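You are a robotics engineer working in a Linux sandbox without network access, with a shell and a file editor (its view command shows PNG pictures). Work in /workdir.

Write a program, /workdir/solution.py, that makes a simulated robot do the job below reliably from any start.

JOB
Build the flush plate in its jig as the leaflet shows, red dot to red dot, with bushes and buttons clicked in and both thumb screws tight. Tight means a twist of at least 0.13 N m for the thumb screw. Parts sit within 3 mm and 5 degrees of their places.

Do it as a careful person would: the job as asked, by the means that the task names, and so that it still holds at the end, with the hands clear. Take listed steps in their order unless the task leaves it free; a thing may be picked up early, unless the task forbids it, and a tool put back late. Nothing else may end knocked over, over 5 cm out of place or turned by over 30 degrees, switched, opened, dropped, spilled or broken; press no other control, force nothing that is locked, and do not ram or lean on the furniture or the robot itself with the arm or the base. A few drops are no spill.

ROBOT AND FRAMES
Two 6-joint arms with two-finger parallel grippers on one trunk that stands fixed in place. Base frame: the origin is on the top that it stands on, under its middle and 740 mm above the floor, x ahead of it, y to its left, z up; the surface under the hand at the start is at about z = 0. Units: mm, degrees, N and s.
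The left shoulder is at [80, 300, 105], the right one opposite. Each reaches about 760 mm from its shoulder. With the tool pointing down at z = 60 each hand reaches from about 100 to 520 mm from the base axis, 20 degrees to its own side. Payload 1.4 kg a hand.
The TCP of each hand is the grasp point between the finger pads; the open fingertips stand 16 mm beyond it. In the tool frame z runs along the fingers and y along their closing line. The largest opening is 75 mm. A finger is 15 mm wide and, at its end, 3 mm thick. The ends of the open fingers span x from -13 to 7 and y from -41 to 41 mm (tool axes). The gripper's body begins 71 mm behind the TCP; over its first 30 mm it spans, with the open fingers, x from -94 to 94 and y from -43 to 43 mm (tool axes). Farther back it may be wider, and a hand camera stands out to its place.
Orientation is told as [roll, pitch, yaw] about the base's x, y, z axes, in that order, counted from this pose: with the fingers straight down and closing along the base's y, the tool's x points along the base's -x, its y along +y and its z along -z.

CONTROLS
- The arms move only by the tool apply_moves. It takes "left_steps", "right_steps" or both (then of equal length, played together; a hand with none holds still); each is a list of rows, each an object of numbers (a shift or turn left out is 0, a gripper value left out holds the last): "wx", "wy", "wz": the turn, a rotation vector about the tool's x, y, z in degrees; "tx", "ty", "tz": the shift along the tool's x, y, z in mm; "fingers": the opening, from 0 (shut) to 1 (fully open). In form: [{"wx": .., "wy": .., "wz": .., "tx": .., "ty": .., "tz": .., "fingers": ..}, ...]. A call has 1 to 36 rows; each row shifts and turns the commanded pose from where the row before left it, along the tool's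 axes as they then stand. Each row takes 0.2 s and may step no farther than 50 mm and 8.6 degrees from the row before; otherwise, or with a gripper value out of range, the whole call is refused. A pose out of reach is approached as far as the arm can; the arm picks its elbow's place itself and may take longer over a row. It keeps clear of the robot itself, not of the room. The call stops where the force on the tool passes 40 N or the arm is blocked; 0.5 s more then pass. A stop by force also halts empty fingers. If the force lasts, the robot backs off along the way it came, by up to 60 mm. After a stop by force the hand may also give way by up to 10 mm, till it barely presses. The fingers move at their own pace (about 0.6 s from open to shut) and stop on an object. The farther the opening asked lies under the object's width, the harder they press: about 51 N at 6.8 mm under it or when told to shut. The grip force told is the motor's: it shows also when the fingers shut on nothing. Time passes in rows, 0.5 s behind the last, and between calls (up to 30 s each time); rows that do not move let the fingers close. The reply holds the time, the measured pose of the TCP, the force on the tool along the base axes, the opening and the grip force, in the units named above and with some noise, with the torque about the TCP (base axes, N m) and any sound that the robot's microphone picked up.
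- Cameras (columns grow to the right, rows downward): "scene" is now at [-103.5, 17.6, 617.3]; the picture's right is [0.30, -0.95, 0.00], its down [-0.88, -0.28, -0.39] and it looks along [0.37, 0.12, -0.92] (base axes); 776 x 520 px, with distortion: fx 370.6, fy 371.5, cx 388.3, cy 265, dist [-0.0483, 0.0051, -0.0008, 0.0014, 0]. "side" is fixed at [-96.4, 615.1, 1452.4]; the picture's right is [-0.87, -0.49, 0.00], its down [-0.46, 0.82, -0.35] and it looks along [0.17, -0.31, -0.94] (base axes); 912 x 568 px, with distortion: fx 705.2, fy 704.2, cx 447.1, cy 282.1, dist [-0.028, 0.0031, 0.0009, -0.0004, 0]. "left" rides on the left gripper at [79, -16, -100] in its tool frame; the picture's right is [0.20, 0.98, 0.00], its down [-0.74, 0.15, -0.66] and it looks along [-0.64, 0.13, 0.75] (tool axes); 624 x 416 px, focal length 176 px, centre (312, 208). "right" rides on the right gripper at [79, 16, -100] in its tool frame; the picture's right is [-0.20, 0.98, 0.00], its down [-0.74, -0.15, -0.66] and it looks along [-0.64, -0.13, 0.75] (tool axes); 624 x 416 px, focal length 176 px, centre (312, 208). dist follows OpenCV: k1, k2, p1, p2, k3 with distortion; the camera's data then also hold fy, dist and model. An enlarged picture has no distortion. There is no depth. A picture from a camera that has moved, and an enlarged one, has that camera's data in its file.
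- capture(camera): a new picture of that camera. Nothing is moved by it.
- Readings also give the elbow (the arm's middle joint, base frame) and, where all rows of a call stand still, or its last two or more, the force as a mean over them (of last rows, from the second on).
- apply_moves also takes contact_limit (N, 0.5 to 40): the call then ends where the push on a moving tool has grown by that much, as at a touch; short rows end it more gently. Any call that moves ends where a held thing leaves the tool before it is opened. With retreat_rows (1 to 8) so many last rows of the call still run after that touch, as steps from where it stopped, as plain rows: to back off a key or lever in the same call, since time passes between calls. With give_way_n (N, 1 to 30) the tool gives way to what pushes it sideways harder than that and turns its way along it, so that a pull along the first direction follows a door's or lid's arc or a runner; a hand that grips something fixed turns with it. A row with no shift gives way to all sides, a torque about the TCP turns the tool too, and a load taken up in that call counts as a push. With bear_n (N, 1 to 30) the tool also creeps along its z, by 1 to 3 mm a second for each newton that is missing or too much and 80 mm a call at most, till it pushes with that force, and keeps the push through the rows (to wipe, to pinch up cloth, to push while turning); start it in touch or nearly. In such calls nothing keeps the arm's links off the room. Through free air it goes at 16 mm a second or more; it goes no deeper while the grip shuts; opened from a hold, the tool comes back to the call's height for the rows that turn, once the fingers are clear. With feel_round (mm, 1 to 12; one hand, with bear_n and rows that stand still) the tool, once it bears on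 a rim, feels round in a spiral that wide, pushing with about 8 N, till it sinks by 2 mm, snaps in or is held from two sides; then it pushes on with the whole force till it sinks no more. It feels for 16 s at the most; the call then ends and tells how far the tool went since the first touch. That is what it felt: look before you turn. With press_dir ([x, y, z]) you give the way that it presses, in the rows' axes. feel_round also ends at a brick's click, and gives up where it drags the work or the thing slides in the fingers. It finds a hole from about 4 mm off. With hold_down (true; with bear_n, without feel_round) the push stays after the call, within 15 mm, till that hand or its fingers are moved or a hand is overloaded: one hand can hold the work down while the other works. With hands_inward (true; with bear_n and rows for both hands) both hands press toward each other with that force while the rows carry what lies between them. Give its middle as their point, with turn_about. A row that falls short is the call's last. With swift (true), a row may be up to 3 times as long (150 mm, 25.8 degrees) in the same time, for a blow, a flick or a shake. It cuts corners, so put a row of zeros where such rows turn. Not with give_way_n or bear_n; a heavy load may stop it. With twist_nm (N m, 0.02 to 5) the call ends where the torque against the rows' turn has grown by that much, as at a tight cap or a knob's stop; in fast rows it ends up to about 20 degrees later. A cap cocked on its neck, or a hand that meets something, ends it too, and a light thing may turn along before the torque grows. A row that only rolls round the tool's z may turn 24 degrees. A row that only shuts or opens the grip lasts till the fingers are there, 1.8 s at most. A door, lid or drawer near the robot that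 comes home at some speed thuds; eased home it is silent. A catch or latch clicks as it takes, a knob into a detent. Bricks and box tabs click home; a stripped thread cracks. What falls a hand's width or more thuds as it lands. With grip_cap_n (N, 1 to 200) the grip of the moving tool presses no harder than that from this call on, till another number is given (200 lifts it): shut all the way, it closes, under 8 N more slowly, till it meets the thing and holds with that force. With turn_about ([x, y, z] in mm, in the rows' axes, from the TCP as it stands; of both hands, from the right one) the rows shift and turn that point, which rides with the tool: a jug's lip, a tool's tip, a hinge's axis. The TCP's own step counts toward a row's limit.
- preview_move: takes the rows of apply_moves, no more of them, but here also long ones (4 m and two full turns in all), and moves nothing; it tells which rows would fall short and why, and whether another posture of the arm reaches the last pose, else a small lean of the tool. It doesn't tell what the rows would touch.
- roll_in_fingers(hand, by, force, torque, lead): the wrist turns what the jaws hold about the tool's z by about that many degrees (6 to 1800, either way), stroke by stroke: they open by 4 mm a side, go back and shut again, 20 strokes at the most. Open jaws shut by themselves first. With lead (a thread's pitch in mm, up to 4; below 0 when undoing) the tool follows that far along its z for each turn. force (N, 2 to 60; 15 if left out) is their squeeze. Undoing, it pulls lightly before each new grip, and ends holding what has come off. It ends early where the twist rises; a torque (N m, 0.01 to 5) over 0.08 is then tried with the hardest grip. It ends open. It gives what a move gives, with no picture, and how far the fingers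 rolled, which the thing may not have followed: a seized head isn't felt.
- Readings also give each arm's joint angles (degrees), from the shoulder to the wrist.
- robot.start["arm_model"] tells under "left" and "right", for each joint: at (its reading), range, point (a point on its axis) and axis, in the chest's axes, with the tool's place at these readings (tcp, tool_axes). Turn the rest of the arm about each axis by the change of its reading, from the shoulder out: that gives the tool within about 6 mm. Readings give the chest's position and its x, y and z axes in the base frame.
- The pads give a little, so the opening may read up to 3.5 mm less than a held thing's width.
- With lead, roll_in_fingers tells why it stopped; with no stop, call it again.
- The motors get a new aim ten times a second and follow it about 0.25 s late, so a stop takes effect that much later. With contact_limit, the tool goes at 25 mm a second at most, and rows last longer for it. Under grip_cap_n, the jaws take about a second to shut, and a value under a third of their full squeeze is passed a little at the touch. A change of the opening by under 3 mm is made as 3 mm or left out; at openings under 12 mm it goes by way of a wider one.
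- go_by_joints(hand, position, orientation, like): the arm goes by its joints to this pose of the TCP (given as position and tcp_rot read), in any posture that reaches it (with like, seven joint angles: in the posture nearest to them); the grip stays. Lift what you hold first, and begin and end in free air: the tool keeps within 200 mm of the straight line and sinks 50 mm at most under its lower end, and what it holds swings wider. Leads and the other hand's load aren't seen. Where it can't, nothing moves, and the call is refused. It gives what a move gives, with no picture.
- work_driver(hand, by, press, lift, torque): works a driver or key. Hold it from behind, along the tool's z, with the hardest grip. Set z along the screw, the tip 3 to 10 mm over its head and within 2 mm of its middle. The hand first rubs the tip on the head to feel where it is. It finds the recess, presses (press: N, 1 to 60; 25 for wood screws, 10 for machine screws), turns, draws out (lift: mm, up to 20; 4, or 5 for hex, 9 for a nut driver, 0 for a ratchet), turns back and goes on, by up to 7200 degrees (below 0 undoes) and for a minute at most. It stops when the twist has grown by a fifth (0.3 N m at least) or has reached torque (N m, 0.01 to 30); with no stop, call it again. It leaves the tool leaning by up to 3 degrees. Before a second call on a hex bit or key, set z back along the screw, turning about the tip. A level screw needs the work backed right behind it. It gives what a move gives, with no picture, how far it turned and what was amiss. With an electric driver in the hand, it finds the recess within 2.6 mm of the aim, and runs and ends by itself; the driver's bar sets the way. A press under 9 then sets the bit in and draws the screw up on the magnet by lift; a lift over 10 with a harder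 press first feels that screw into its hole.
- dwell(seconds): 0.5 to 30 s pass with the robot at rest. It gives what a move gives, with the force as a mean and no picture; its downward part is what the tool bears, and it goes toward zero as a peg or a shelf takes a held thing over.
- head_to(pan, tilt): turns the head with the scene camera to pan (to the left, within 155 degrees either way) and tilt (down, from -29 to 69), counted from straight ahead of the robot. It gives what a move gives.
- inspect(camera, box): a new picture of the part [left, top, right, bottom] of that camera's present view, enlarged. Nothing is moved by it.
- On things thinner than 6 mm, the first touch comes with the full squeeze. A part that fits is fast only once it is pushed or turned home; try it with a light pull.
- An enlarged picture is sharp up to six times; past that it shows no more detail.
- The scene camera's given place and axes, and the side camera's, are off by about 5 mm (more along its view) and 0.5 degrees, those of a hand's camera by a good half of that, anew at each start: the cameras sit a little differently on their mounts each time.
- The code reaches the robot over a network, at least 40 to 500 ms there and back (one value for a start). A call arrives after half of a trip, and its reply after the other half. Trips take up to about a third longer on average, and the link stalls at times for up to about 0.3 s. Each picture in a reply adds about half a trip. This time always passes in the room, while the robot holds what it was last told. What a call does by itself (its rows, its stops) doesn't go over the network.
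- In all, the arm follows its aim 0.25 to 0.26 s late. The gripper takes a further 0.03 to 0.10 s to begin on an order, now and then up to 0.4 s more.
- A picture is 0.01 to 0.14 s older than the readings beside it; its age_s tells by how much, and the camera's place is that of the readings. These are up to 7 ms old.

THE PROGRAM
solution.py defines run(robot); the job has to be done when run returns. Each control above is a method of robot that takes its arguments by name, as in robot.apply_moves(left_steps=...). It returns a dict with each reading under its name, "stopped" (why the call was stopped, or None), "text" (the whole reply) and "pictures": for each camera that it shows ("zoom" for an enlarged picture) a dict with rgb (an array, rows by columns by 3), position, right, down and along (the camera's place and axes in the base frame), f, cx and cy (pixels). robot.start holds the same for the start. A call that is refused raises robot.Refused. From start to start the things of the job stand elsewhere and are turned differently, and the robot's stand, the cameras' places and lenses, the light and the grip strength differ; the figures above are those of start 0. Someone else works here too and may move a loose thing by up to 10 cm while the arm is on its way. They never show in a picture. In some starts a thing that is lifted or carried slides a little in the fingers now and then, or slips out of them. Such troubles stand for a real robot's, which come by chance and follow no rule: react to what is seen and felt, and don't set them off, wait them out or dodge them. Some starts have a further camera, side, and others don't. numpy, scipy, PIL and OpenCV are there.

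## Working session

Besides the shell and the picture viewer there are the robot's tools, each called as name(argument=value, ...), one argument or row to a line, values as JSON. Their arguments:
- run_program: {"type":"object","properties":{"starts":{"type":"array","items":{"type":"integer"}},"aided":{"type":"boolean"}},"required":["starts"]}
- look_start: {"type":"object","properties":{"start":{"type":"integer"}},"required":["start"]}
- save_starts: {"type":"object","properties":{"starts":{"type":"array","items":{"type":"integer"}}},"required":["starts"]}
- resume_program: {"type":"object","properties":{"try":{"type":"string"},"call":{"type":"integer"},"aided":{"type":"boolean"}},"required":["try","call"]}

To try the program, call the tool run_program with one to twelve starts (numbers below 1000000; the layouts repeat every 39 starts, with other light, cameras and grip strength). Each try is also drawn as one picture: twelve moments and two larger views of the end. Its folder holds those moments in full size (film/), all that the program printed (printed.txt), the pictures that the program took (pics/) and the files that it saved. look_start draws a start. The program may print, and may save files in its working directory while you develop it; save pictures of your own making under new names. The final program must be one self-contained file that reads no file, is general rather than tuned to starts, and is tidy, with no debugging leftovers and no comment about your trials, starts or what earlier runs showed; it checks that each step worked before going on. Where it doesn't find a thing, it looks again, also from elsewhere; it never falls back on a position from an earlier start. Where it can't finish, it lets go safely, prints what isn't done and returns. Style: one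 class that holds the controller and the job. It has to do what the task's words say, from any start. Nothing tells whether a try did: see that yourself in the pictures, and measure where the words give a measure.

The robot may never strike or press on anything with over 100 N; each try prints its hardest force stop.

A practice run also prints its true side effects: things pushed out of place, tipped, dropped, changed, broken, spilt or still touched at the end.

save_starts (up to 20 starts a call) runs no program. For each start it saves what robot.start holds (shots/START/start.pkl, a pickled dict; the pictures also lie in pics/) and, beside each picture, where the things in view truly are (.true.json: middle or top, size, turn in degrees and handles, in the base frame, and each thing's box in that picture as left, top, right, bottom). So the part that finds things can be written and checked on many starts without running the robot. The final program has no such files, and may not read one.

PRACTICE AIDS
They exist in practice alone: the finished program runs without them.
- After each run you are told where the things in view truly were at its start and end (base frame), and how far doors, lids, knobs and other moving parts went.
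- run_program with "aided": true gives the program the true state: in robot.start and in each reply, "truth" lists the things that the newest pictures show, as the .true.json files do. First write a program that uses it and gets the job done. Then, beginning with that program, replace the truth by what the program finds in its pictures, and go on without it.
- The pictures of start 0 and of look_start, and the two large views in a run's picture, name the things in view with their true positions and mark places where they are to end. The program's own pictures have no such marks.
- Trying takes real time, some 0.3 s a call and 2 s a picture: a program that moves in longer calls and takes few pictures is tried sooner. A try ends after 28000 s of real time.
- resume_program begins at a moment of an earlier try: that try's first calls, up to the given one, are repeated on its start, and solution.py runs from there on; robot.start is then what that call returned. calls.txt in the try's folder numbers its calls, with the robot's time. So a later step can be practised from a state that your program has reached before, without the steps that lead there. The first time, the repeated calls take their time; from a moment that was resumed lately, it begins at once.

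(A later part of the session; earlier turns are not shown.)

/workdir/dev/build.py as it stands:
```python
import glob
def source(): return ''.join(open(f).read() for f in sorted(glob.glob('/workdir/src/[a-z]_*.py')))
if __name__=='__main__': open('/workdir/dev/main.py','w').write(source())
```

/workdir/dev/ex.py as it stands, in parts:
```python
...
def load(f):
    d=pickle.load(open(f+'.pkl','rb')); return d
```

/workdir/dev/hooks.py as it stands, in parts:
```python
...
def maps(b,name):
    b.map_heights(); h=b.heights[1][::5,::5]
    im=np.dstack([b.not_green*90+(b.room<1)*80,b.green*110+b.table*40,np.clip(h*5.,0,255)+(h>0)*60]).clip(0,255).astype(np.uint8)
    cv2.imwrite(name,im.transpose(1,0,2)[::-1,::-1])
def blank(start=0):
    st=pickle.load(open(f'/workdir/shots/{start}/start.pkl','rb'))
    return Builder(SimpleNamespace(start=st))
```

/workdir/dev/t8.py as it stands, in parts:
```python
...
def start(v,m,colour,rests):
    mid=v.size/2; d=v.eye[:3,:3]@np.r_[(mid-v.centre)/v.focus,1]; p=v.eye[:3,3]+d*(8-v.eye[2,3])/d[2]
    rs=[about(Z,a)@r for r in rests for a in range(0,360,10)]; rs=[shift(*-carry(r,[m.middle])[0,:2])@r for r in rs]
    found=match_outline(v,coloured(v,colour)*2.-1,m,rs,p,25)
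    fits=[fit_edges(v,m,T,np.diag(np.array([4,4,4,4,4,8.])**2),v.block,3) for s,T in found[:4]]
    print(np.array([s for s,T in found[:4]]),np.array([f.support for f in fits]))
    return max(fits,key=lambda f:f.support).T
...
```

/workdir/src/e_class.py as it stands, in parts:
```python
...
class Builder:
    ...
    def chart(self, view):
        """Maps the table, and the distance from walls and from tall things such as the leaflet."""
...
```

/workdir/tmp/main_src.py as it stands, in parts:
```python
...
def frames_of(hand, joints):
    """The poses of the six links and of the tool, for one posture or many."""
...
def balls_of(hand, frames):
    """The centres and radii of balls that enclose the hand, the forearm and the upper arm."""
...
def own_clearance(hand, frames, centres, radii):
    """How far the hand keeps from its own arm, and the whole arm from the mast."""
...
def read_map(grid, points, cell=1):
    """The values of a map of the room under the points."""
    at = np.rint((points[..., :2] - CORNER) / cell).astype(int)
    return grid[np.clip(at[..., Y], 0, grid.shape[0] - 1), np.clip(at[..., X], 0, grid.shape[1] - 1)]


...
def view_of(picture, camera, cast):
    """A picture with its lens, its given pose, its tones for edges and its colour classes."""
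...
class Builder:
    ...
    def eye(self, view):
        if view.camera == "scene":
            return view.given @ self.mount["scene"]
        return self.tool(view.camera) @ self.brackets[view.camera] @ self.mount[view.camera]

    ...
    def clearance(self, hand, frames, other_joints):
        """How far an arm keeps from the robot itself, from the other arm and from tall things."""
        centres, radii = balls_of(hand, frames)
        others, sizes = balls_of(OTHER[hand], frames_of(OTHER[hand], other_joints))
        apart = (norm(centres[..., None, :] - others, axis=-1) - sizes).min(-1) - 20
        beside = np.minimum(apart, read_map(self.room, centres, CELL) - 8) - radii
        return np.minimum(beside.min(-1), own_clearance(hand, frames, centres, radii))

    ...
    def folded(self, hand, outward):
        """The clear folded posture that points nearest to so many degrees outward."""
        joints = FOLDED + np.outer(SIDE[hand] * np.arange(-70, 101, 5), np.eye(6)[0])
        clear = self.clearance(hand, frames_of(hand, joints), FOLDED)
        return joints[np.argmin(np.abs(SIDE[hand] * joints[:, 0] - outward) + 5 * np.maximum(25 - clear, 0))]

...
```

```bash
cd /workdir; cat src/f_move.py src/g_job.py; cat dev/hooks.py; cat solution.py
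```

```text
    # Planning

    def map_heights(self, skip=None):
        """Height maps of the robot's feet and the things at rest, widened by several margins."""
        solids = [lathe([(50, 0), (50, 30)], sides=12)]
        solids += [solid for hand in HANDS for solid in arm_solids(hand, FOLDED)[:2]]
        solids += [carry(thing.T, solid) for thing in self.known() if not thing.hand and thing is not skip
                   for solid in thing.kind.model.solids]
        self.heights = {margin: np.zeros(np.multiply(self.green.shape, CELL), np.uint8) for margin in (1, 3, 10, 20)}
        for solid in sorted(solids, key=lambda solid: solid[:, Z].max()):
            for margin, grid in self.heights.items():
                fill(grid, solid[:, :2] - CORNER, max(0, round(solid[:, Z].max())), margin)

    def headroom(self, points, margin):
        return (points[..., Z] - read_map(self.heights[margin], points)).min(-1)

    def hand_points(self, hand, opening):
        """Points that cover the hand and what it holds, in the tool's frame."""
        thing = self.held(hand)
        load = [carry(thing.T, thing.kind.model.edges[::7, :3])] if thing else []
        return np.vstack([finger_points(opening)[::2], self.bodies[hand], *load])

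    def clearance(self, hand, frames, other_joints):
        """How far an arm keeps from the robot itself, from the other arm and from tall things."""
        centres, radii = balls_of(hand, frames)
        others, sizes = balls_of(OTHER[hand], frames_of(OTHER[hand], other_joints))
        apart = (norm(centres[..., None, :] - others, axis=-1) - sizes).min(-1) - 20
        beside = np.minimum(apart, read_map(self.room, centres, CELL) - 8) - radii
        return np.minimum(beside.min(-1), own_clearance(hand, frames, centres, radii))

    def spare(self, hand, joints):
        """How many degrees a posture keeps from the joints' ends."""
        read = joints - self.offset[hand]
        return np.nan_to_num(np.minimum(read - LIMITS[:, 0], LIMITS[:, 1] - read).min(-1), nan=-99)

    def rate(self, hand, poses, opening, rise):
        """A cost for each tool pose; infinite where it cannot be reached, or left by rising straight."""
        cost = np.full(len(poses), np.inf)
        joints = joints_for(hand, np.stack([poses, shift(z=rise) @ poses]))
        spare = self.spare(hand, joints).min(0)
        live = np.flatnonzero(spare > 2)
        if len(live) == 0:
            return cost
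        clear = self.clearance(hand, frames_of(hand, joints[0, live]), self.rest[OTHER[hand]])
        fingers, body = carry(poses[live], finger_points(opening)), carry(poses[live], self.bodies[hand])
        tight, easy, over = self.headroom(fingers, 1), self.headroom(fingers, 3), self.headroom(body, 10)
        tilt, lean = 1 + poses[live, Z, Z], np.abs(poses[live, Z, Y])
        total = (3 * np.exp((2 - spare[live]) / 4) + 3 * np.exp(-np.maximum(clear, -10) / 8) + 2 * tilt + 8 * lean
                 + np.exp(1 - np.maximum(tight, 0)) + 1.5 * (easy < 1) + np.exp((5 - np.maximum(over, 0)) / 8))
        cost[live] = np.where((clear > -5) & (tight > 0.8) & (over > 5), total, np.inf)
        return cost

    def rate_grasps(self, hand, kind, T, rise, gap, wanted=True):
        """The cost of each of a kind's grasps, by spin, for a part at T."""
        poses = T @ kind.spins[:, None] @ kind.grasps
        cost = np.full(poses.shape[:2], np.inf)
        level = (poses[..., Z, Z] < -0.5) & (np.abs(poses[..., Z, Y]) < 0.3) & wanted
        for width in np.unique(kind.widths):
            some = level & (kind.widths == width)
            cost[some] = self.rate(hand, poses[some], width + 2 * gap, rise)
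        return cost

    def rise_for(self, thing):
        """How far a thing has to go straight up to be free of its surroundings."""
        points = carry(thing.T, thing.kind.model.corners)
        self.map_heights(thing)
        return max(6.0, 3 - self.headroom(points, 1))

    def resting_places(self, thing, hands):
        """Free places on the table, in every attitude, that are handy for these arms."""
        spots = level_grid(ROOM_X[::6], ROOM_Y[::6], 0).reshape(-1, 3)
        handy = sum(((norm(spots - BASE[hand] * (1, 1, 0), axis=1) - 300) / 120) ** 2 for hand in hands) / len(hands)
        handy += norm(spots - thing.T[:3, 3], axis=1) / 800 + 0.2 * self.random.random(len(spots))
        inside = cv2.erode(self.table, disc(50)) & (self.room > 50)
        spots = spots[np.argsort(handy)[:400]]
        places = []
        for rest in rests_of(thing.kind, 30):
            corners = carry(rest, thing.kind.model.corners)
            points = np.vstack([corners[::3], carry(rest, thing.kind.model.edges[::4, :3])]) + spots[:, None]
            margin = 10 if thing.kind.model.radius > 100 else 20
            free = (read_map(self.heights[margin], points) == 0) & (read_map(inside, points, CELL) > 0)
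            chosen = []
            for spot in spots[free.all(1)]:
                if len(chosen) < 3 and all(norm(spot - other) > 90 for other in chosen):
                    chosen.append(spot)
            places += [(n, shift(*spot) @ rest) for n, spot in enumerate(chosen)]
        return [place for _, place in sorted(places, key=lambda entry: entry[0])]

    def plan(self, thing, goal):
        """The hand and grasp to take a thing with, and a place to put it on the way if one grasp will not do."""
        kind, rise = thing.kind, self.rise_for(thing)
        puts = {hand: np.min([0.08 * early + self.rate_grasps(hand, kind, shift(z=early) @ goal,
                                                              kind.entry + 4 - early, 3).min(0)
                              for early in {0, kind.early / 2, kind.early}], 0) for hand in HANDS}
        self.map_heights()
        picks = {}
        for hand in HANDS:
            cost = self.rate_grasps(hand, kind, thing.T, rise, 4) + kind.costs
            poses = thing.T @ kind.spins[:, None] @ kind.grasps
            cost += np.nan_to_num(np.abs(joints_for(hand, poses) - self.joints(hand)).max(-1)) / 300
            picks[hand] = cost + thing.failures * self.random.random(cost.shape)

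        def leg(hand, arrival, stop, rest):
            cost = picks[hand] + arrival
            spin, grasp = np.unravel_index(cost.argmin(), cost.shape)
            return SimpleNamespace(cost=cost.min() + rest, hand=hand, grasp=kind.spins[spin] @ kind.grasps[grasp],
                                   width=kind.widths[grasp], rise=rise, stop=stop)

        best = min((leg(hand, puts[hand], None, 0) for hand in HANDS), key=lambda plan: plan.cost)
        self.map_heights(thing)
        for first, second in product(HANDS, repeat=2):
            least = picks[first].min() + (puts[second] + kind.costs).min() + DETOUR + 1
            places = self.resting_places(thing, {first, second}) if least < best.cost else []
            for place in places:
                if least + 1 > best.cost:
                    break
                arrival = self.rate_grasps(first, kind, place, 6, 4, np.isfinite(picks[first].min(0))).min(0)
                if (picks[first] + arrival).min() < np.inf:
                    again = self.rate_grasps(second, kind, place, 6, 4, np.isfinite(puts[second])).min(0)
                    rest = (again + kind.costs + puts[second]).min() + DETOUR
                    best = min(best, leg(first, arrival, place, rest), key=lambda plan: plan.cost)
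        if best.cost == np.inf:
            raise Setback(f"no grasp takes the {thing.name} to its place")
        return best

    def stair(self, hand, T, low, high):
        """Postures that rise over a tool pose: straight if the arm can, else leaning outward."""
        heights = np.linspace(low, high, int(abs(high - low) / 6) + 2)[:, None]
        swing = np.degrees(np.arctan2(*(T[:2, 3] - BASE[hand][:2])[::-1]))
        leans = about(Z, swing) @ about(Y, -np.arange(0, 50, 1.0)) @ about(Z, -swing)
        joints = joints_for(hand, shift(*T[:2, 3], T[Z, 3] + heights) @ leans @ shift(*-T[:3, 3]) @ T)
        spare = np.minimum(self.spare(hand, joints), 1.5)
        if spare.max(1).min() < -6:
            raise Setback("the arm cannot get there")
        return list(joints[np.arange(len(joints)), spare.argmax(1)])

    def safe_height(self, hand, T, least):
        """How far over a tool pose the hand can travel."""
        self.map_heights()
        opening = self.opening(hand) if self.held(hand) else FULL_OPENING
        return min(max(least, 14 - self.headroom(carry(T, self.hand_points(hand, opening)), 20)), 110)

    def viewpoint(self, hand, point, roll=0.0):
        """A clear posture from which the hand's camera has a good view of the point."""
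        swing = np.degrees(np.arctan2(*(point - BASE[hand])[1::-1]))
        joints = np.array([(swing + aside, lean, bend, pitch + 180 - lean - bend, 0, roll) for aside, lean, bend, pitch
                           in product(range(-45, 46, 15), range(-45, 61, 15), range(40, 151, 10), range(-50, 11, 10))])
        joints = joints[self.spare(hand, joints) > 4]
        frames = frames_of(hand, joints)
        eyes = frames[6] @ self.brackets[hand]
        ray = point - eyes[:, :3, 3]
        distance = norm(ray, axis=1)
        ahead = (ray * eyes[:, :3, Z]).sum(1) / distance + 0.4 * (ray * eyes[:, :3, Y]).sum(1) / -distance
        cost = np.abs(distance - 240) / 200 + ray[:, Z] / distance - 2 * ahead
        cost[(frames[6][:, Z, 3] < 115) | (self.clearance(hand, frames, self.joints(OTHER[hand])) < 15)] = np.inf
        if cost.min() == np.inf:
            raise Setback(f"the {hand} arm finds no place to look from")
        return joints[cost.argmin()]

    # Moving

    def follow(self, hand, waypoints, opening=None, pace=1.0, **options):
        """Moves through the postures; returns why it was stopped, if it was."""
        corners = np.array([self.joints(hand), *waypoints])
        path = np.vstack([np.linspace(a, b, int(np.abs(b - a).max()) + 2) for a, b in zip(corners, corners[1:])])
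        poses = frames_of(hand, path - self.error(hand))[6]
        steps = inv(poses[:-1]) @ poses[1:]
        turns = np.degrees(Rotation.from_matrix(steps[:, :3, :3]).magnitude())
        along = np.r_[0, np.cumsum(np.maximum(norm(steps[:, :3, 3], axis=1) / 42, turns / 7.8))] / pace
        count = int(along[-1]) + (3 if along[-1] > 1 else 1)
        speed = np.minimum(np.minimum(np.arange(count), np.arange(count)[::-1]) * 0.34 + 0.33, 1)
        marks = np.cumsum(speed) / speed.sum() * along[-1]
        path = np.stack([np.interp(marks, along, column) for column in path.T], 1)
        poses = np.vstack([self.reading(hand)[None], frames_of(hand, path - self.error(hand))[6]])
        return self.send(hand, [to_twist(step) for step in inv(poses[:-1]) @ poses[1:]], opening, **options)

    def send(self, hand, twists, opening=None, **options):
        rows = [dict(zip(("tx", "ty", "tz", "wx", "wy", "wz"), map(float, twist))) for twist in twists]
        if opening is not None:
            rows[0]["fingers"] = float(min(opening / FULL_OPENING, 1))
        for first in range(0, len(rows), 36):
            self.reply = self.robot.apply_moves(**{hand + "_steps": rows[first:first + 36]}, **options)
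            if self.reply["stopped"]:
                break
        return self.reply["stopped"]

    def grip(self, hand, opening, **options):
        self.send(hand, [np.zeros(6)], opening, **options)

    def move(self, hand, waypoints, opening=None, pace=1.0):
        """Moves through free air, and makes sure that the hand has arrived."""
        stopped = self.follow(hand, waypoints, opening, pace)
        miss = norm(self.tool(hand)[:3, 3] - frames_of(hand, waypoints[-1])[6][:3, 3])
        if stopped or miss > 20:
            raise Setback(stopped or f"the {hand} arm falls short")

    def settle(self, hand, T, within=0.4):
        """Nudges the tool against the joints' friction until it stands at T."""
        for _ in range(4):
            miss = to_twist(inv(self.tool(hand)) @ T)
            if norm(miss[:3]) < within and norm(miss[3:]) < 2 * within:
                return
            self.move(hand, self.stair(hand, T, 0, 0)[:1])

    def shortfall(self, hand, corners, points):
        """By how much a path through these postures comes too near to anything."""
        path = np.vstack([np.linspace(a, b, int(np.abs(b - a).max() / 3) + 2) for a, b in zip(corners, corners[1:])])
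        frames = frames_of(hand, path)
        gaps = np.stack([self.clearance(hand, frames, self.joints(OTHER[hand])),
                         self.headroom(carry(frames[6], points), 20) - 4])
        gone = np.r_[0, np.cumsum(np.abs(np.diff(path, axis=0)).max(1))]
        wanted = np.minimum(gaps[:, :1] + 0.3 * gone, gaps[:, -1:] + 0.3 * (gone[-1] - gone))
        return (np.minimum(wanted - 4, 8) - gaps).max()

    def travel(self, hand, goal, opening=None):
        """Goes from one posture in free air to another, by a detour if need be."""
        self.map_heights()
        start = self.joints(hand)
        points = self.hand_points(hand, opening or self.opening(hand))
        routes = [[start, goal]]
        for n in range(80):
            shares = np.sort(self.random.random(1 + n % 2))
            vias = [start + share * (goal - start) for share in shares]
            for via in vias:
                pull = min(1, 0.2 + n / 30) * self.random.random()
                raised = self.random.uniform((-45, 60, 50, -20), (20, 125, 84, 20))
                via[1:5] += pull * (raised - via[1:5])
                via[[0, 5]] = np.clip(via[[0, 5]] + self.random.normal(size=2) * (n / 6, n / 2), -112, 112)
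            routes.append([start, *vias, goal])
        best, least = None, np.inf
        for route in routes:
            shortfall = self.shortfall(hand, route, points)
            if shortfall < least:
                best, least = route, shortfall
            if least <= 0:
                break
        if least > 12:
            raise Setback(f"the {hand} arm finds no clear path")
        self.move(hand, best[1:], opening)

    def withdraw(self, hand, least=45.0):
        """Rises to where the hand can travel."""
        T = self.tool(hand)
        self.move(hand, self.stair(hand, T, 0, self.safe_height(hand, T, least)), pace=0.6)

    def folded(self, hand, outward):
        """The clear folded posture that points nearest to so many degrees outward."""
        joints = FOLDED + np.outer(SIDE[hand] * np.arange(-70, 101, 5), np.eye(6)[0])
        clear = self.clearance(hand, frames_of(hand, joints), FOLDED)
        return joints[np.argmin(np.abs(SIDE[hand] * joints[:, 0] - outward) + 5 * np.maximum(25 - clear, 0))]

    def park(self, hand):
        if np.abs(self.joints(hand) - self.rest[hand]).max() > 8:
            self.travel(hand, self.rest[hand])

    # The job

    def survey(self):
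        """Finds the table and the things on it, with the arms first as they stand and then out of the way."""
        self.scan()
        for hand in HANDS:
            self.rest[hand] = self.folded(hand, 65)
            self.park(hand)
        self.scan()
import sys, os, pickle, time, traceback, functools, json
sys.path.insert(0,'/workdir/dev')
import build, types
M=types.ModuleType('main'); sys.modules['main']=M
SRC=build.source(); open('main_src.py','w').write(SRC); exec(compile(SRC,os.path.abspath('main_src.py'),'exec'),M.__dict__)
from main import *
cv2.setNumThreads(1)
np.set_printoptions(precision=1,suppress=True,linewidth=200)
LOG=open('log.txt','w'); N=dict(calls=0,pic=0); CUR=[None]
def log(*a):
    b=CUR[0]; print(f"[{N['calls']:4d} {b.reply['clock'] if b else 0:6.1f}]",*a,file=LOG,flush=True)
class Spy:
    def __init__(s,robot): s._r=robot; s.start=robot.start; s.Refused=robot.Refused
    def __getattr__(s,k):
        f=getattr(s._r,k)
        def g(**kw):
            N['calls']+=1; r=f(**kw)
            if 'truth' in r: N['truth']=r['truth']
            if k not in('capture','inspect','head_to'):
                h=kw.get('hand') or('left' if 'left_steps' in kw else 'right')
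                extra={a:b for a,b in r.items() if a not in s.start and a not in('truth',)}
                opts={a:b for a,b in kw.items() if not a.endswith('_steps') and a!='hand'}
                rows=kw.get(h+'_steps',[])
                log(' ',k[:5],h[0],len(rows),opts or '',f"f={rows[0]['fingers']*75:.0f}" if rows and 'fingers' in rows[0] else '','->',np.array(r[h+'_position']),'F',np.array(r[h+'_force']),'w',r[h+'_grip_width'],r[h+'_grip_force'],r['stopped'] or '',extra or '')
            return r
        return g
_view_of=M.view_of
def view_of2(pic,cam,cast):
    v=_view_of(pic,cam,cast); N['pic']+=1; v.n=N['calls']; v.im=pic['rgb'][:,:,::-1].copy(); return v
M.view_of=view_of2
def overlay(view,model,T,colour,blk=()):
    for u in project(view,carry(T,visible_edges(view,model,T,blk)[:,:3])): cv2.circle(view.im,tuple(np.round(u*16).astype(int)),14,colour,-1,cv2.LINE_AA,4)
    os.makedirs('o',exist_ok=True); cv2.imwrite(f'o/{view.n:04d}.jpg',view.im,[1,92])
def short(T): 
    return f"{T[:3,3]} tilt {np.degrees(np.arccos(np.clip(T[2,2],-1,1))):.1f} yaw {np.degrees(np.arctan2(T[1,0],T[0,0])) if abs(T[2,2])>.7 else np.degrees(np.arctan2(T[1,2],T[0,2])):.1f}"
def wrap(name):
    def deco(post):
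        f=getattr(Builder,name)
        @functools.wraps(f)
        def g(self,*a,**k): return post(f,self,*a,**k)
        setattr(Builder,name,g)
    return deco
@wrap('__init__')
def _(f,self,robot): CUR[0]=None; f(self,robot); CUR[0]=self
@wrap('match')
def _(f,self,view,thing,*a,**k):
    if not hasattr(thing,'hand'): thing.hand=None
    r=f(self,view,thing,*a,**k); N['fit']=r; r.eye=view.eye.copy(); return r
@wrap('observe')
def _(f,self,view,thing,*a,**k):
    r=f(self,view,thing,*a,**k); fit=N['fit']; view.eye=fit.eye
    overlay(view,thing.kind.model,fit.T,(255,255,0) if r else (0,0,255),self.blockers(view,thing,fit.T)); view.eye=self.eye(view)
    log('see',view.camera[0],thing.name,'held' if thing.hand else '','OK' if r else 'NO',f'sup {fit.support:.2f} seen {fit.seen:.2f} chi {fit.x@fit.x:.1f} d',fit.x@fit.basis,short(self.where(thing)))
    return r
@wrap('recognise')
def _(f,self,view,hint,names):
    r=f(self,view,hint,names); log('recognise',view.n,hint[:2],names[0],'->',f'{r[0]:.2f}',r[1],short(r[2]) if r[1] else ''); return r
@wrap('plan')
def _(f,self,thing,goal):
    t=time.process_time(); p=f(self,thing,goal); T=thing.T@p.grasp
    log('PLAN',thing.name,short(thing.T),p.hand,f'cost {p.cost:.1f} rise {p.rise:.0f} w {p.width} q',joints_for(p.hand,T),'tilt',round(np.degrees(np.arccos(-T[2,2]))),'via '+short(p.stop) if p.stop is not None else '',f'{time.process_time()-t:.1f}s'); return p
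def dump(b,name):
    d={k:v for k,v in b.__dict__.items() if k not in('robot','heights','reply','things','jig','rack','frame','lenses')}
    d['things']=[{k:v for k,v in t.__dict__.items() if k!='kind'} for t in b.things]
    d['lenses']={c:SimpleNamespace(**{k:x for k,x in v.__dict__.items() if k not in('tone','classes','im')}) for c,v in b.lenses.items()}
    d['reply']={k:v for k,v in b.reply.items() if k not in('pictures','arm_model')}
    import gzip; pickle.dump(d,gzip.open(name,'wb',1))
def restore(b,name):
    import gzip; d=pickle.load(gzip.open(name))
    for t,e in zip(b.things,d.pop('things')): t.__dict__.update(e)
    b.__dict__.update(d)
def maps(b,name):
    b.map_heights(); h=b.heights[1][::5,::5]
    im=np.dstack([b.not_green*90+(b.room<1)*80,b.green*110+b.table*40,np.clip(h*5.,0,255)+(h>0)*60]).clip(0,255).astype(np.uint8)
    cv2.imwrite(name,im.transpose(1,0,2)[::-1,::-1])
def blank(start=0):
    st=pickle.load(open(f'/workdir/shots/{start}/start.pkl','rb'))
    return Builder(SimpleNamespace(start=st))
import os; os.environ['OPENBLAS_NUM_THREADS']='1'; os.environ['OMP_NUM_THREADS']='1'
import sys; sys.path.insert(0,'/workdir/dev')
from hooks import *
def run(robot):
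    b=Builder(Spy(robot))
    try:
        b.survey()
        dump(b,'survey.pkl'); maps(b,'maps.png')
        for h in HANDS:
            b.calibrate(h); log(h,b.offset[h],to_twist(b.mount[h])); b.park(h)
        dump(b,'cal.pkl')
    except Exception: print(traceback.format_exc()[-900:])
    print('missing',[t.name for t in b.things if t.T is None],'cpu',round(time.process_time()))
```

```bash
cd /workdir; ls runs | tail -30; ls start0/pics; cat dev/mont.py dev/lg.sh dev/lay.py; ls v | tail -50
```

```text
003_start0
004_start6
005_start6
006_start6
007_start6
008_start1
009_start6
010_start0
010_start2
010_start22
010_start26
010_start33
010_start37
010_start8
010_start9
011_start45
011_start6
011_start84
012_start0
012_start2
012_start22
012_start6
000_left.json
000_left.png
000_right.json
000_right.png
000_scene.json
000_scene.png
000_side.json
000_side.png
import sys,cv2,numpy as np
out,cols,scale=sys.argv[1],int(sys.argv[2]),float(sys.argv[3])
ims=[]
for f in sys.argv[4:]:
    im=cv2.imread(f)
    if im is None: print('missing',f); continue
    if not ims: H,W=int(im.shape[0]*scale),int(im.shape[1]*scale)
    k=min(W/im.shape[1],H/im.shape[0]); r=cv2.resize(im,None,fx=k,fy=k,interpolation=cv2.INTER_AREA if k<1 else cv2.INTER_CUBIC)[:H,:W]
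    im=np.zeros((H,W,3),np.uint8); im[:r.shape[0],:r.shape[1]]=r
    cv2.putText(im,f.split('/')[-1][:-4],(3,13),0,.45,(0,255,255),1); ims.append(im)
while len(ims)%cols: ims.append(ims[0]*0)
cv2.imwrite('/workdir/v/'+out+'.png',np.vstack([np.hstack(ims[i:i+cols]) for i in range(0,len(ims),cols)]))
#!/bin/bash
# lg.sh rundir pattern [width]
grep -E "$2" /workdir/runs/$1/log.txt | sed -E 's/ +/ /g; s/\[ /[/g; s/ \]/]/g' | cut -c1-${3:-150}
import json,glob,numpy as np
def things(s):
    out=[]
    for f in sorted(glob.glob(f'/workdir/shots/{s%39}/pics/*.true.json')):
        for t in json.load(open(f))['things']:
            if not any(t['name']==u['name'] and t['centre']==u['centre'] for u in out): out.append(t)
    return out
if __name__=='__main__':
    from collections import Counter
    print(Counter(t['name'] for s in range(39) for t in things(s)))
    for s in range(39):
        L=things(s)
        print(s,len(L),' '.join(f"{t['name'][:5]}({t['centre'][0]:.0f},{t['centre'][1]:.0f},{t['yaw']:.0f})" for t in L if t['name'][:4] in('back','face','asse','jig','part','leaf','inst') or 'jig' in t['name']))
a.png
b.png
cal6.pkl
f00.png
f01.png
f02.png
f03.png
framecams.pkl
m0.png
m1.png
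m2.png
```

View /workdir/start0/pics/000_scene.png

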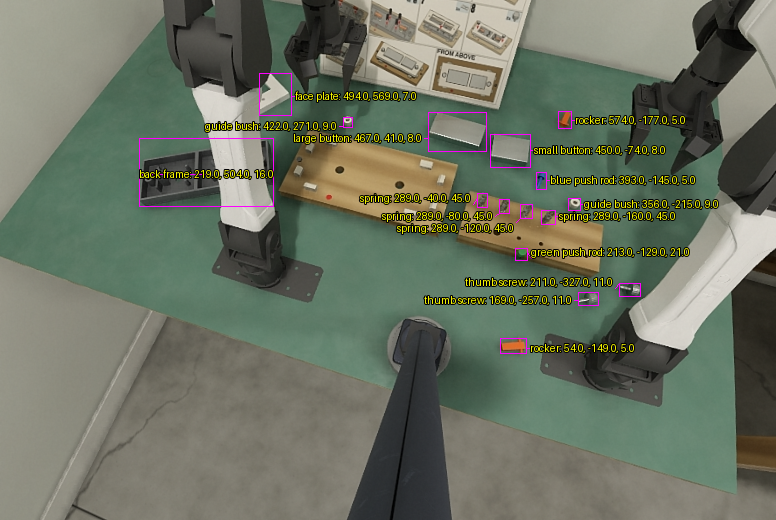

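```bash
cd /workdir; ls runs/012_start2 runs/012_start22; ls runs/012_start2/pics | head -20; dev/lg.sh 012_start2 'apply' 250; dev/lg.sh 012_start22 'apply|OK' 200; cat runs/012_start22/printed.txt | tail -5
```

```text
runs/012_start2:
calls.txt
film
film.png
log.txt
main_src.py
o
pics
printed.txt
solution.py

runs/012_start22:
calls.txt
film
film.png
log.txt
main_src.py
o
pics
printed.txt
solution.py
000_left.json
000_left.png
000_right.json
000_right.png
000_scene.json
000_scene.png
000_side.json
000_side.png
002_scene.json
002_scene.png
003_zoom.json
003_zoom.png
004_zoom.json
004_zoom.png
005_zoom.json
005_zoom.png
006_zoom.json
006_zoom.png
007_zoom.json
007_zoom.png
[42 28.3] apply l 12 -> [224.6 372.4 175.] F [6.3 -9. 5.] w 74.1 0.1 {"left joints allow a turn about the tool's z of": [130.0, -130.0]}
[3 1.6] see s jig OK sup 0.89 seen 0.95 chi 2.7 d [0.8 -1.1 -9.8 -0.6 -0.2 0.1] [414.1 200.4 -0.] tilt 0.0 yaw -135.0
[4 1.6] see s rack OK sup 0.98 seen 1.00 chi 0.1 d [-0.7 0.4 0.2 -0.1 -0. -0.1] [166.7 -5.2 0.] tilt 0.1 yaw -135.0
[5 1.6] see s large button OK sup 0.71 seen 1.00 chi 7.0 d [2.8 -0.3 -3. 0.5 0. 0.2] [599.5 116.8 -0.2] tilt 0.4 yaw 35.6
[6 1.6] see s small button OK sup 0.82 seen 1.00 chi 35.3 d [-2.9 -0.6 -6.2 -0.5 -0.2 0.1] [173.1 -167.3 -0.6] tilt 0.2 yaw 151.4
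[7 1.6] see s bush OK sup 0.78 seen 1.00 chi 0.0 d [0. -0. -0. 0.1 -0.1 0.1] [292.1 -39.2 8.] tilt 0.3 yaw -3.6
[8 1.6] see s screw OK sup 0.55 seen 1.00 chi 0.1 d [-0. 0. -0. -0. 0.1 0.2] [296.4 14.8 11.1] tilt 91.7 yaw -126.6
[9 1.6] see s bush OK sup 0.76 seen 1.00 chi 0.5 d [0.4 -0.1 -0.5 0.1 -0.8 -3.8] [255.3 241.6 7.9] tilt 1.4 yaw -1.6
[16 1.6] see s rocker OK sup 0.65 seen 0.89 chi 0.5 d [-0.1 -0. 0. 0.1 0.8 -0.7] [444.3 -41.6 4.5] tilt 1.2 yaw 82.2
[17 1.6] see s rocker OK sup 0.65 seen 1.00 chi 1.8 d [0.5 -0.1 -1.1 0.3 0.3 0.1] [191.8 142.6 4.2] tilt 2.0 yaw -10.2
[18 1.6] see s blue rod OK sup 0.87 seen 1.00 chi 0.2 d [-0.4 -0.2 -0.1 -0.1 -0.2 0.1] [52.1 -139.9 7.1] tilt 79.2 yaw -12.3
[19 1.6] see s green rod OK sup 0.83 seen 1.01 chi 0.0 d [0.1 -0.1 -0.2 -0. 0.1 -0.2] [106.4 53.6 7.] tilt 81.5 yaw 107.0
[21 17.3] see s jig OK sup 0.76 seen 0.91 chi 9.2 d [-7.1 -2.6 2.6 0.2 0.2 -0.] [410.1 201.3 0.3] tilt 0.1 yaw -135.1
[21 17.3] see s rack OK sup 0.92 seen 0.98 chi 3.4 d [-0.1 -0.6 1.4 0.1 0. 0.] [160.8 -4.3 0.6] tilt 0.2 yaw -135.0
[32 27.7] see s jig OK sup 0.80 seen 1.00 chi 3.8 d [1.5 1.8 -0.4 0. -0. -0.] [408.9 200. 0.3] tilt 0.1 yaw -135.1
[32 27.7] see s rack OK sup 0.94 seen 0.99 chi 0.5 d [0.2 0.4 0.1 0. -0. -0.] [160. -5.1 0.6] tilt 0.2 yaw -135.0
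[34 27.7] see s screw OK sup 0.60 seen 0.74 chi 2.0 d [-0.6 0.3 -0.5 0.6 1.7 -3.6] [246.1 94.4 29.9] tilt 3.9 yaw -30.5
  File "/workdir/runs/012_start22/main_src.py", line 1206, in travel
    raise Setback(f"the {hand} arm finds no clear path")
main.Setback: the left arm finds no clear path

missing ['frame', 'plate'] cpu 17
```

```bash
cd /workdir; python dev/mont.py a 3 0.7 runs/012_start2/pics/002_scene.png $(ls runs/012_start2/pics/*scene.png | tail -2) $(ls runs/012_start22/pics/*scene.png | tail -3); cat runs/012_start2/calls.txt | tail -3; grep -n head runs/012_start22/calls.txt
```

```text
40 36.1 s inspect
41 36.9 s inspect
42 40.5 s apply_moves
1:1 1.6 s head_to
20:20 17.3 s head_to
31:31 27.7 s head_to
```

View /workdir/v/a.png

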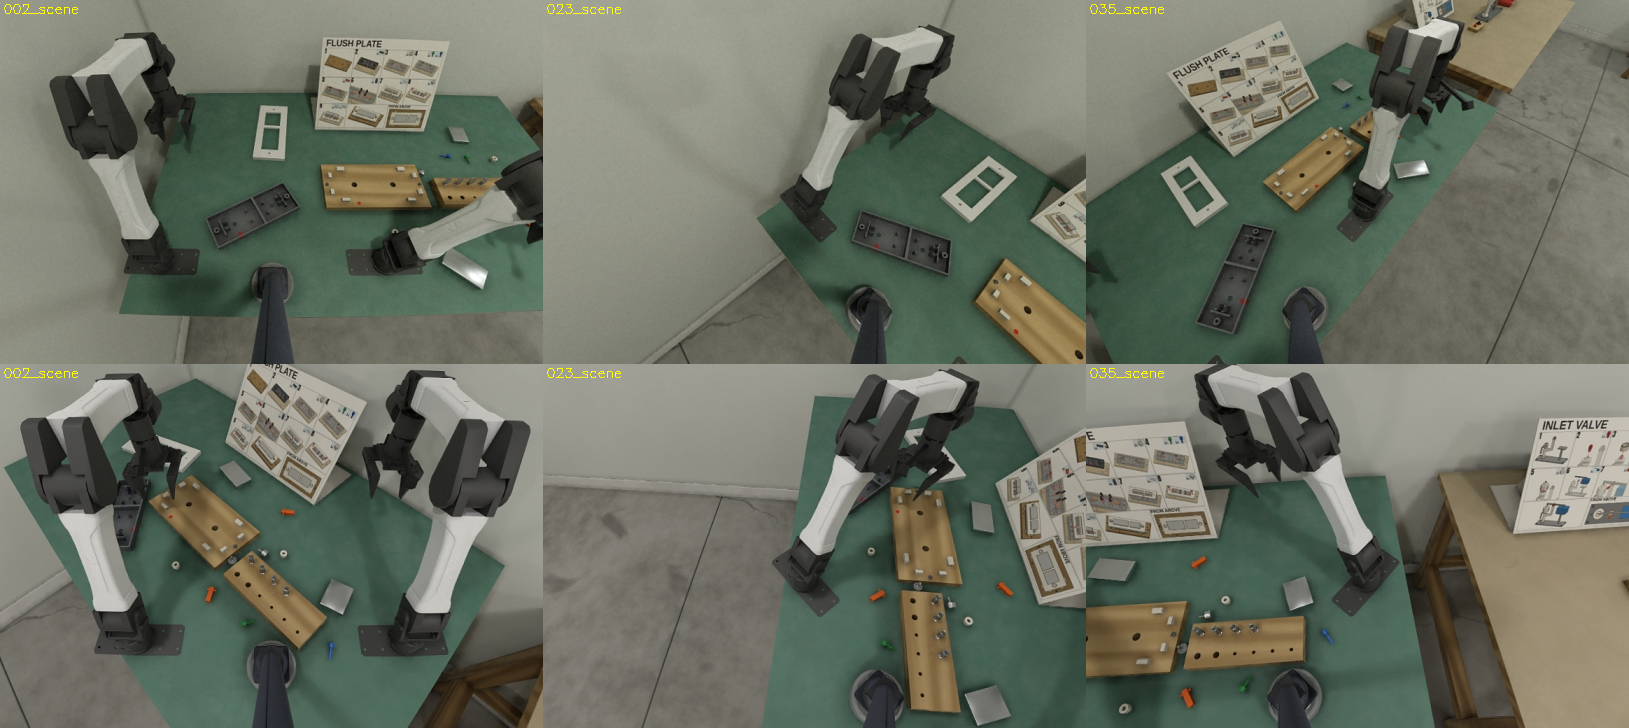

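View /workdir/runs/012_start2/film.png

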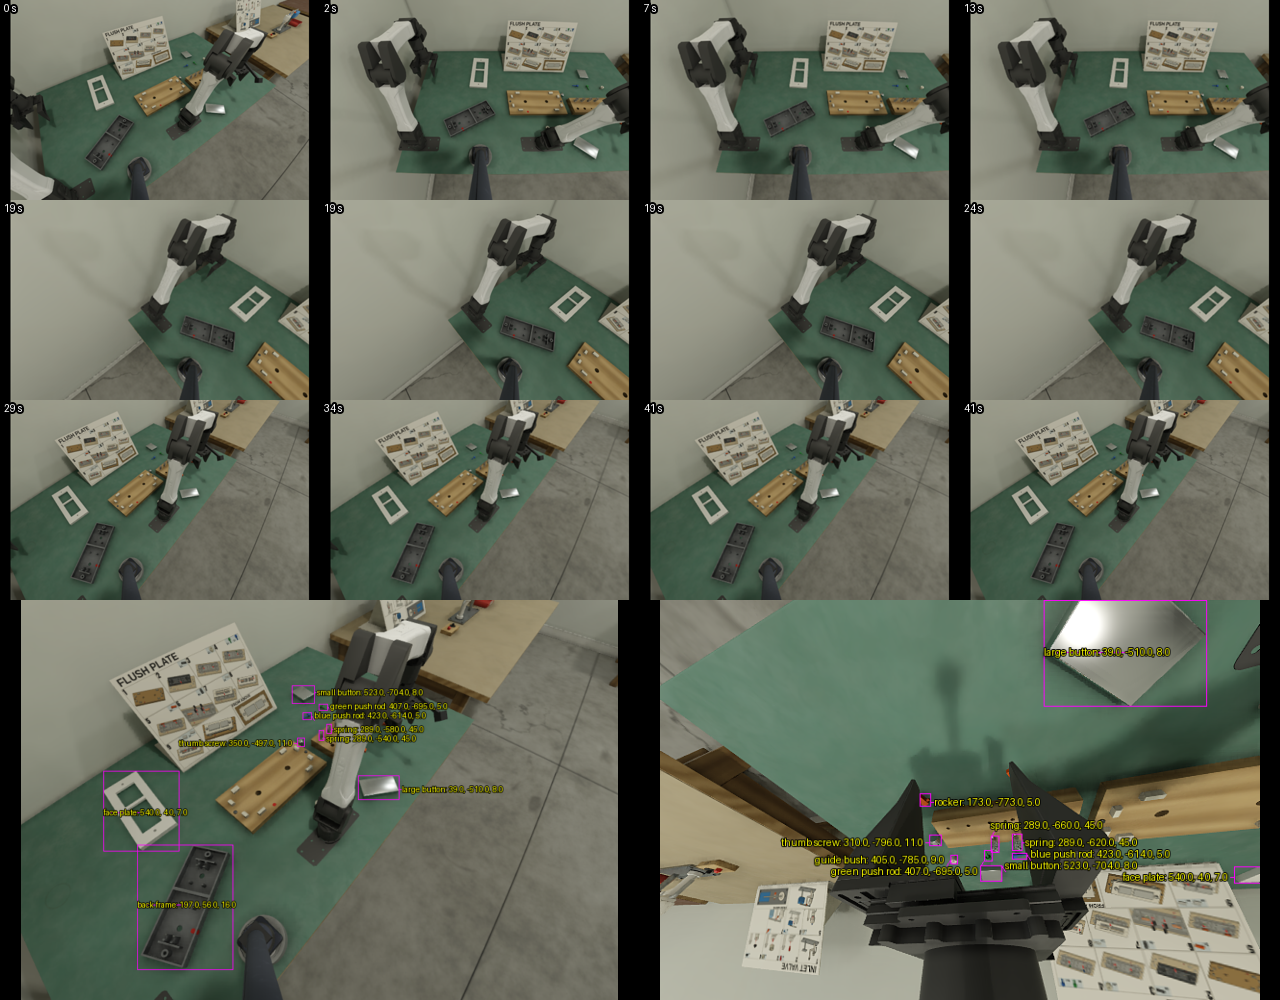

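```bash
cd /workdir; cat runs/012_start2/pics/002_scene.json; cat >> dev/hooks.py <<'EOF'
def load_pic(f):
    d=json.load(open(f[:-4]+'.json')); d['rgb']=cv2.imread(f)[:,:,::-1].copy(); return d
EOF
cat > dev/t10.py <<'EOF'
import sys,glob; sys.path.insert(0,'/workdir/dev')
from hooks import *
for s in (2,22):
    b=blank(s)
    for f in sorted(glob.glob(f'/workdir/runs/012_start{s}/pics/*scene.png'))[1:]:
        v=view_of(load_pic(f),'scene',b.casts['scene']); v.eye=b.eye(v); b.chart(v)
    maps(b,f'/workdir/v/m{s}.png')
    print(b.folded('left',65),b.folded('right',65))
EOF
cd tmp; python ../dev/t10.py; cd ..; python dev/mont.py a 2 1.5 v/m2.png v/m22.png
```

```text
{"position": [-89.2, 0.1, 627.9], "right": [0.0012, -1.0, 0.0], "down": [-0.8481, -0.001, -0.5299], "along": [0.5299, 0.0006, -0.8481], "f": 326.7, "cx": 388.3, "cy": 265.0, "fy": 327.4, "dist": [-0.0483, 0.0051, -0.0008, 0.0014, 0], "model": "radial", "age_s": 0.044}[ 30. -35. 120.  70.   0.   0.] [-65. -35. 120.  70.   0.   0.]
[ 80. -35. 120.  70.   0.   0.] [-40. -35. 120.  70.   0.   0.]
```

View /workdir/v/a.png

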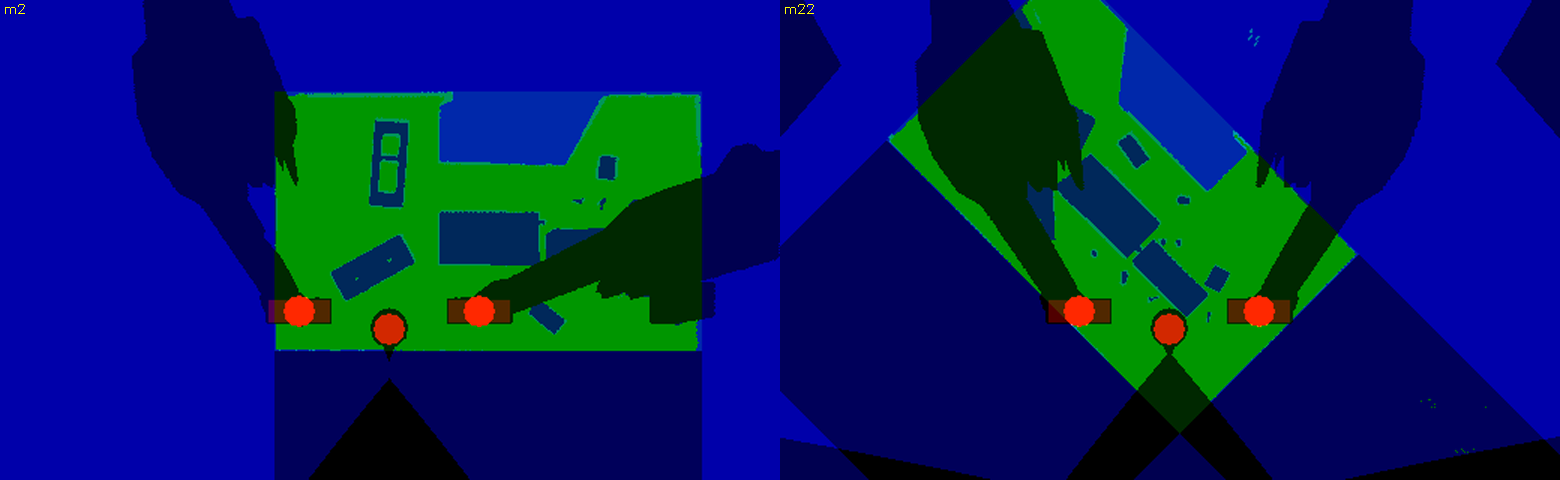

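```bash
cd /workdir/tmp; cat > ../dev/t11.py <<'EOF'
import sys,glob; sys.path.insert(0,'/workdir/dev')
from hooks import *
for q in ([0,-35,120,70,0,0],[0,-35,100,70,0,0],[0,-35,110,60,0,0],[0,-50,120,60,0,0],[0,-60,130,40,0,0],[0,-70,140,40,0,0],[0,-85,160,30,0,0],[0,25,76,80,0,0]):
    q=np.array(q,float); f=frames_of('left',q); c,r=balls_of('left',f)
    print(q,own_clearance('left',f,c,r),'tcp',f[6][:3,3],'z',f[6][:3,2],'elbow',f[2][:3,3],'wrist',f[3][:3,3])
EOF
python ../dev/t11.py; python - <<'EOF'
import pickle
for s in (0,2,25,26,27,22,6):
    st=pickle.load(open(f'/workdir/shots/{s}/start.pkl','rb'))
    print(s,st['left_joint angles'],st['right_joint angles'],st['left_position'],st['right_position'])
EOF
```

```text
[  0. -35. 120.  70.   0.   0.] 36.008957843285074 tcp [229.  300.  166.1] z [ 0.4  0.  -0.9] elbow [-71.4 300.  321.3] wrist [167.4 300.  402.4]
[  0. -35. 100.  70.   0.   0.] 88.14363313901598 tcp [264.  300.  278.2] z [ 0.7  0.  -0.7] elbow [-71.4 300.  321.3] wrist [125.3 300.  479.2]
[  0. -35. 110.  60.   0.   0.] 87.19889733522373 tcp [288.4 300.  241.7] z [ 0.7  0.  -0.7] elbow [-71.4 300.  321.3] wrist [149.7 300.  442.6]
[  0. -50. 120.  60.   0.   0.] 55.41343622422441 tcp [243.2 300.  226.8] z [ 0.8  0.  -0.6] elbow [-122.2  300.   274.7] wrist [ 87.5 300.  414.9]
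[  0. -60. 130.  40.   0.   0.] 62.89188214043628 tcp [271.7 300.  253.7] z [ 0.9  0.  -0.3] elbow [-148.6  300.   237. ] wrist [ 61.1 300.  377.2]
[  0. -70. 140.  40.   0.   0.] 17.83463844447016 tcp [252.3 300.  212. ] z [ 0.9  0.  -0.3] elbow [-168.1  300.   195.3] wrist [ 41.6 300.  335.5]
[  0. -85. 160.  30.   0.   0.] -12.52669716021689 tcp [258.8 300.  144.7] z [ 1.   0.  -0.3] elbow [-183.  300.  128.] wrist [ 38.1 300.  249.4]
[ 0. 25. 76. 80.  0.  0.] 97.52550028122258 tcp [395.3 300.  117. ] z [-0.  0. -1.] elbow [191.6 300.  344.3] wrist [443.5 300.  356.4]
0 [0.4, 25.1, 0.0, 75.9, 79.9, 89.6, 0.4] [0.4, 25.9, 0.0, 73.6, 81.6, 89.7, 0.5] [396.2, 296.3, 116.9] [398.1, -296.6, 121.7]
2 [0.4, 25.4, 0.0, 73.4, 81.9, 89.7, 0.4] [-78.2, 16.5, 0.0, 85.4, 77.8, 90.4, -77.9] [397.7, 296.7, 125.7] [86.5, -640.9, 126.4]
25 [0.4, 25.1, 0.0, 74.1, 81.0, 89.8, 0.4] [-62.0, 21.3, 0.0, 80.0, 77.9, 90.5, -61.9] [398.8, 296.7, 123.9] [189.1, -628.4, 121.8]
26 [0.4, 25.3, 0.0, 73.7, 81.8, 89.8, 0.5] [-62.1, 21.3, 0.0, 79.8, 78.4, 90.5, -61.8] [397.1, 296.5, 125.5] [188.4, -627.6, 122.3]
27 [0.4, 25.2, 0.0, 75.5, 79.8, 89.8, 0.4] [-62.0, 21.2, 0.0, 80.0, 78.0, 90.6, -61.9] [398.3, 296.4, 117.4] [188.5, -628.1, 121.9]
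22 [0.4, 25.2, 0.0, 76.3, 78.9, 89.6, 0.4] [0.4, 25.6, 0.0, 73.6, 81.8, 89.7, 0.4] [398.5, 296.2, 113.8] [397.2, -296.3, 123.4]
6 [0.4, 25.2, 0.0, 75.6, 79.9, 89.7, 0.4] [0.4, 25.9, 0.0, 73.6, 82.1, 89.6, 0.5] [397.6, 296.1, 116.8] [396.4, -296.5, 122.5]
```

```bash
cd /workdir/tmp; cat >> ../dev/t10.py <<'EOF'
    joints = FOLDED + np.outer(np.arange(-70, 101, 10), np.eye(6)[0]); f=frames_of('left',joints); c,r=balls_of('left',f)
    print(b.clearance('left',f,FOLDED)); print((read_map(b.room,c,CELL)-8-r).min(-1)); print((read_map(b.room,c,CELL)-8-r).argmin(-1))
EOF
python ../dev/t10.py
```

```text
[ 30. -35. 120.  70.   0.   0.] [-65. -35. 120.  70.   0.   0.]
[-63. -63. -63. -63. -48. -58. -63. -63. -63. -58. -50. -58. -58. -58. -58. -58. -58. -58.]
[-63. -63. -63. -63. -48. -58. -63. -63. -63. -58. -50. -58. -58. -58. -58. -58. -58. -58.]
[13 13 13 13 13 13 13 13 13 13  4  8  8  8  8  8  8  8]
[ 80. -35. 120.  70.   0.   0.] [-40. -35. 120.  70.   0.   0.]
[-14.1 -21.  -28.  -38.  -41.  -48.  -51.  -58.  -48.  -32.  -21.  -10.   -1.1   2.9   3.    7.    0.9 -10. ]
[-14.1 -21.  -28.  -38.  -41.  -48.  -51.  -58.  -48.  -32.  -21.  -10.   -1.1   2.9   3.    7.    0.9 -10. ]
[12 12 12 15 15 15 12 12 12 12 12 12 11 16 11 11 10 10]
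```

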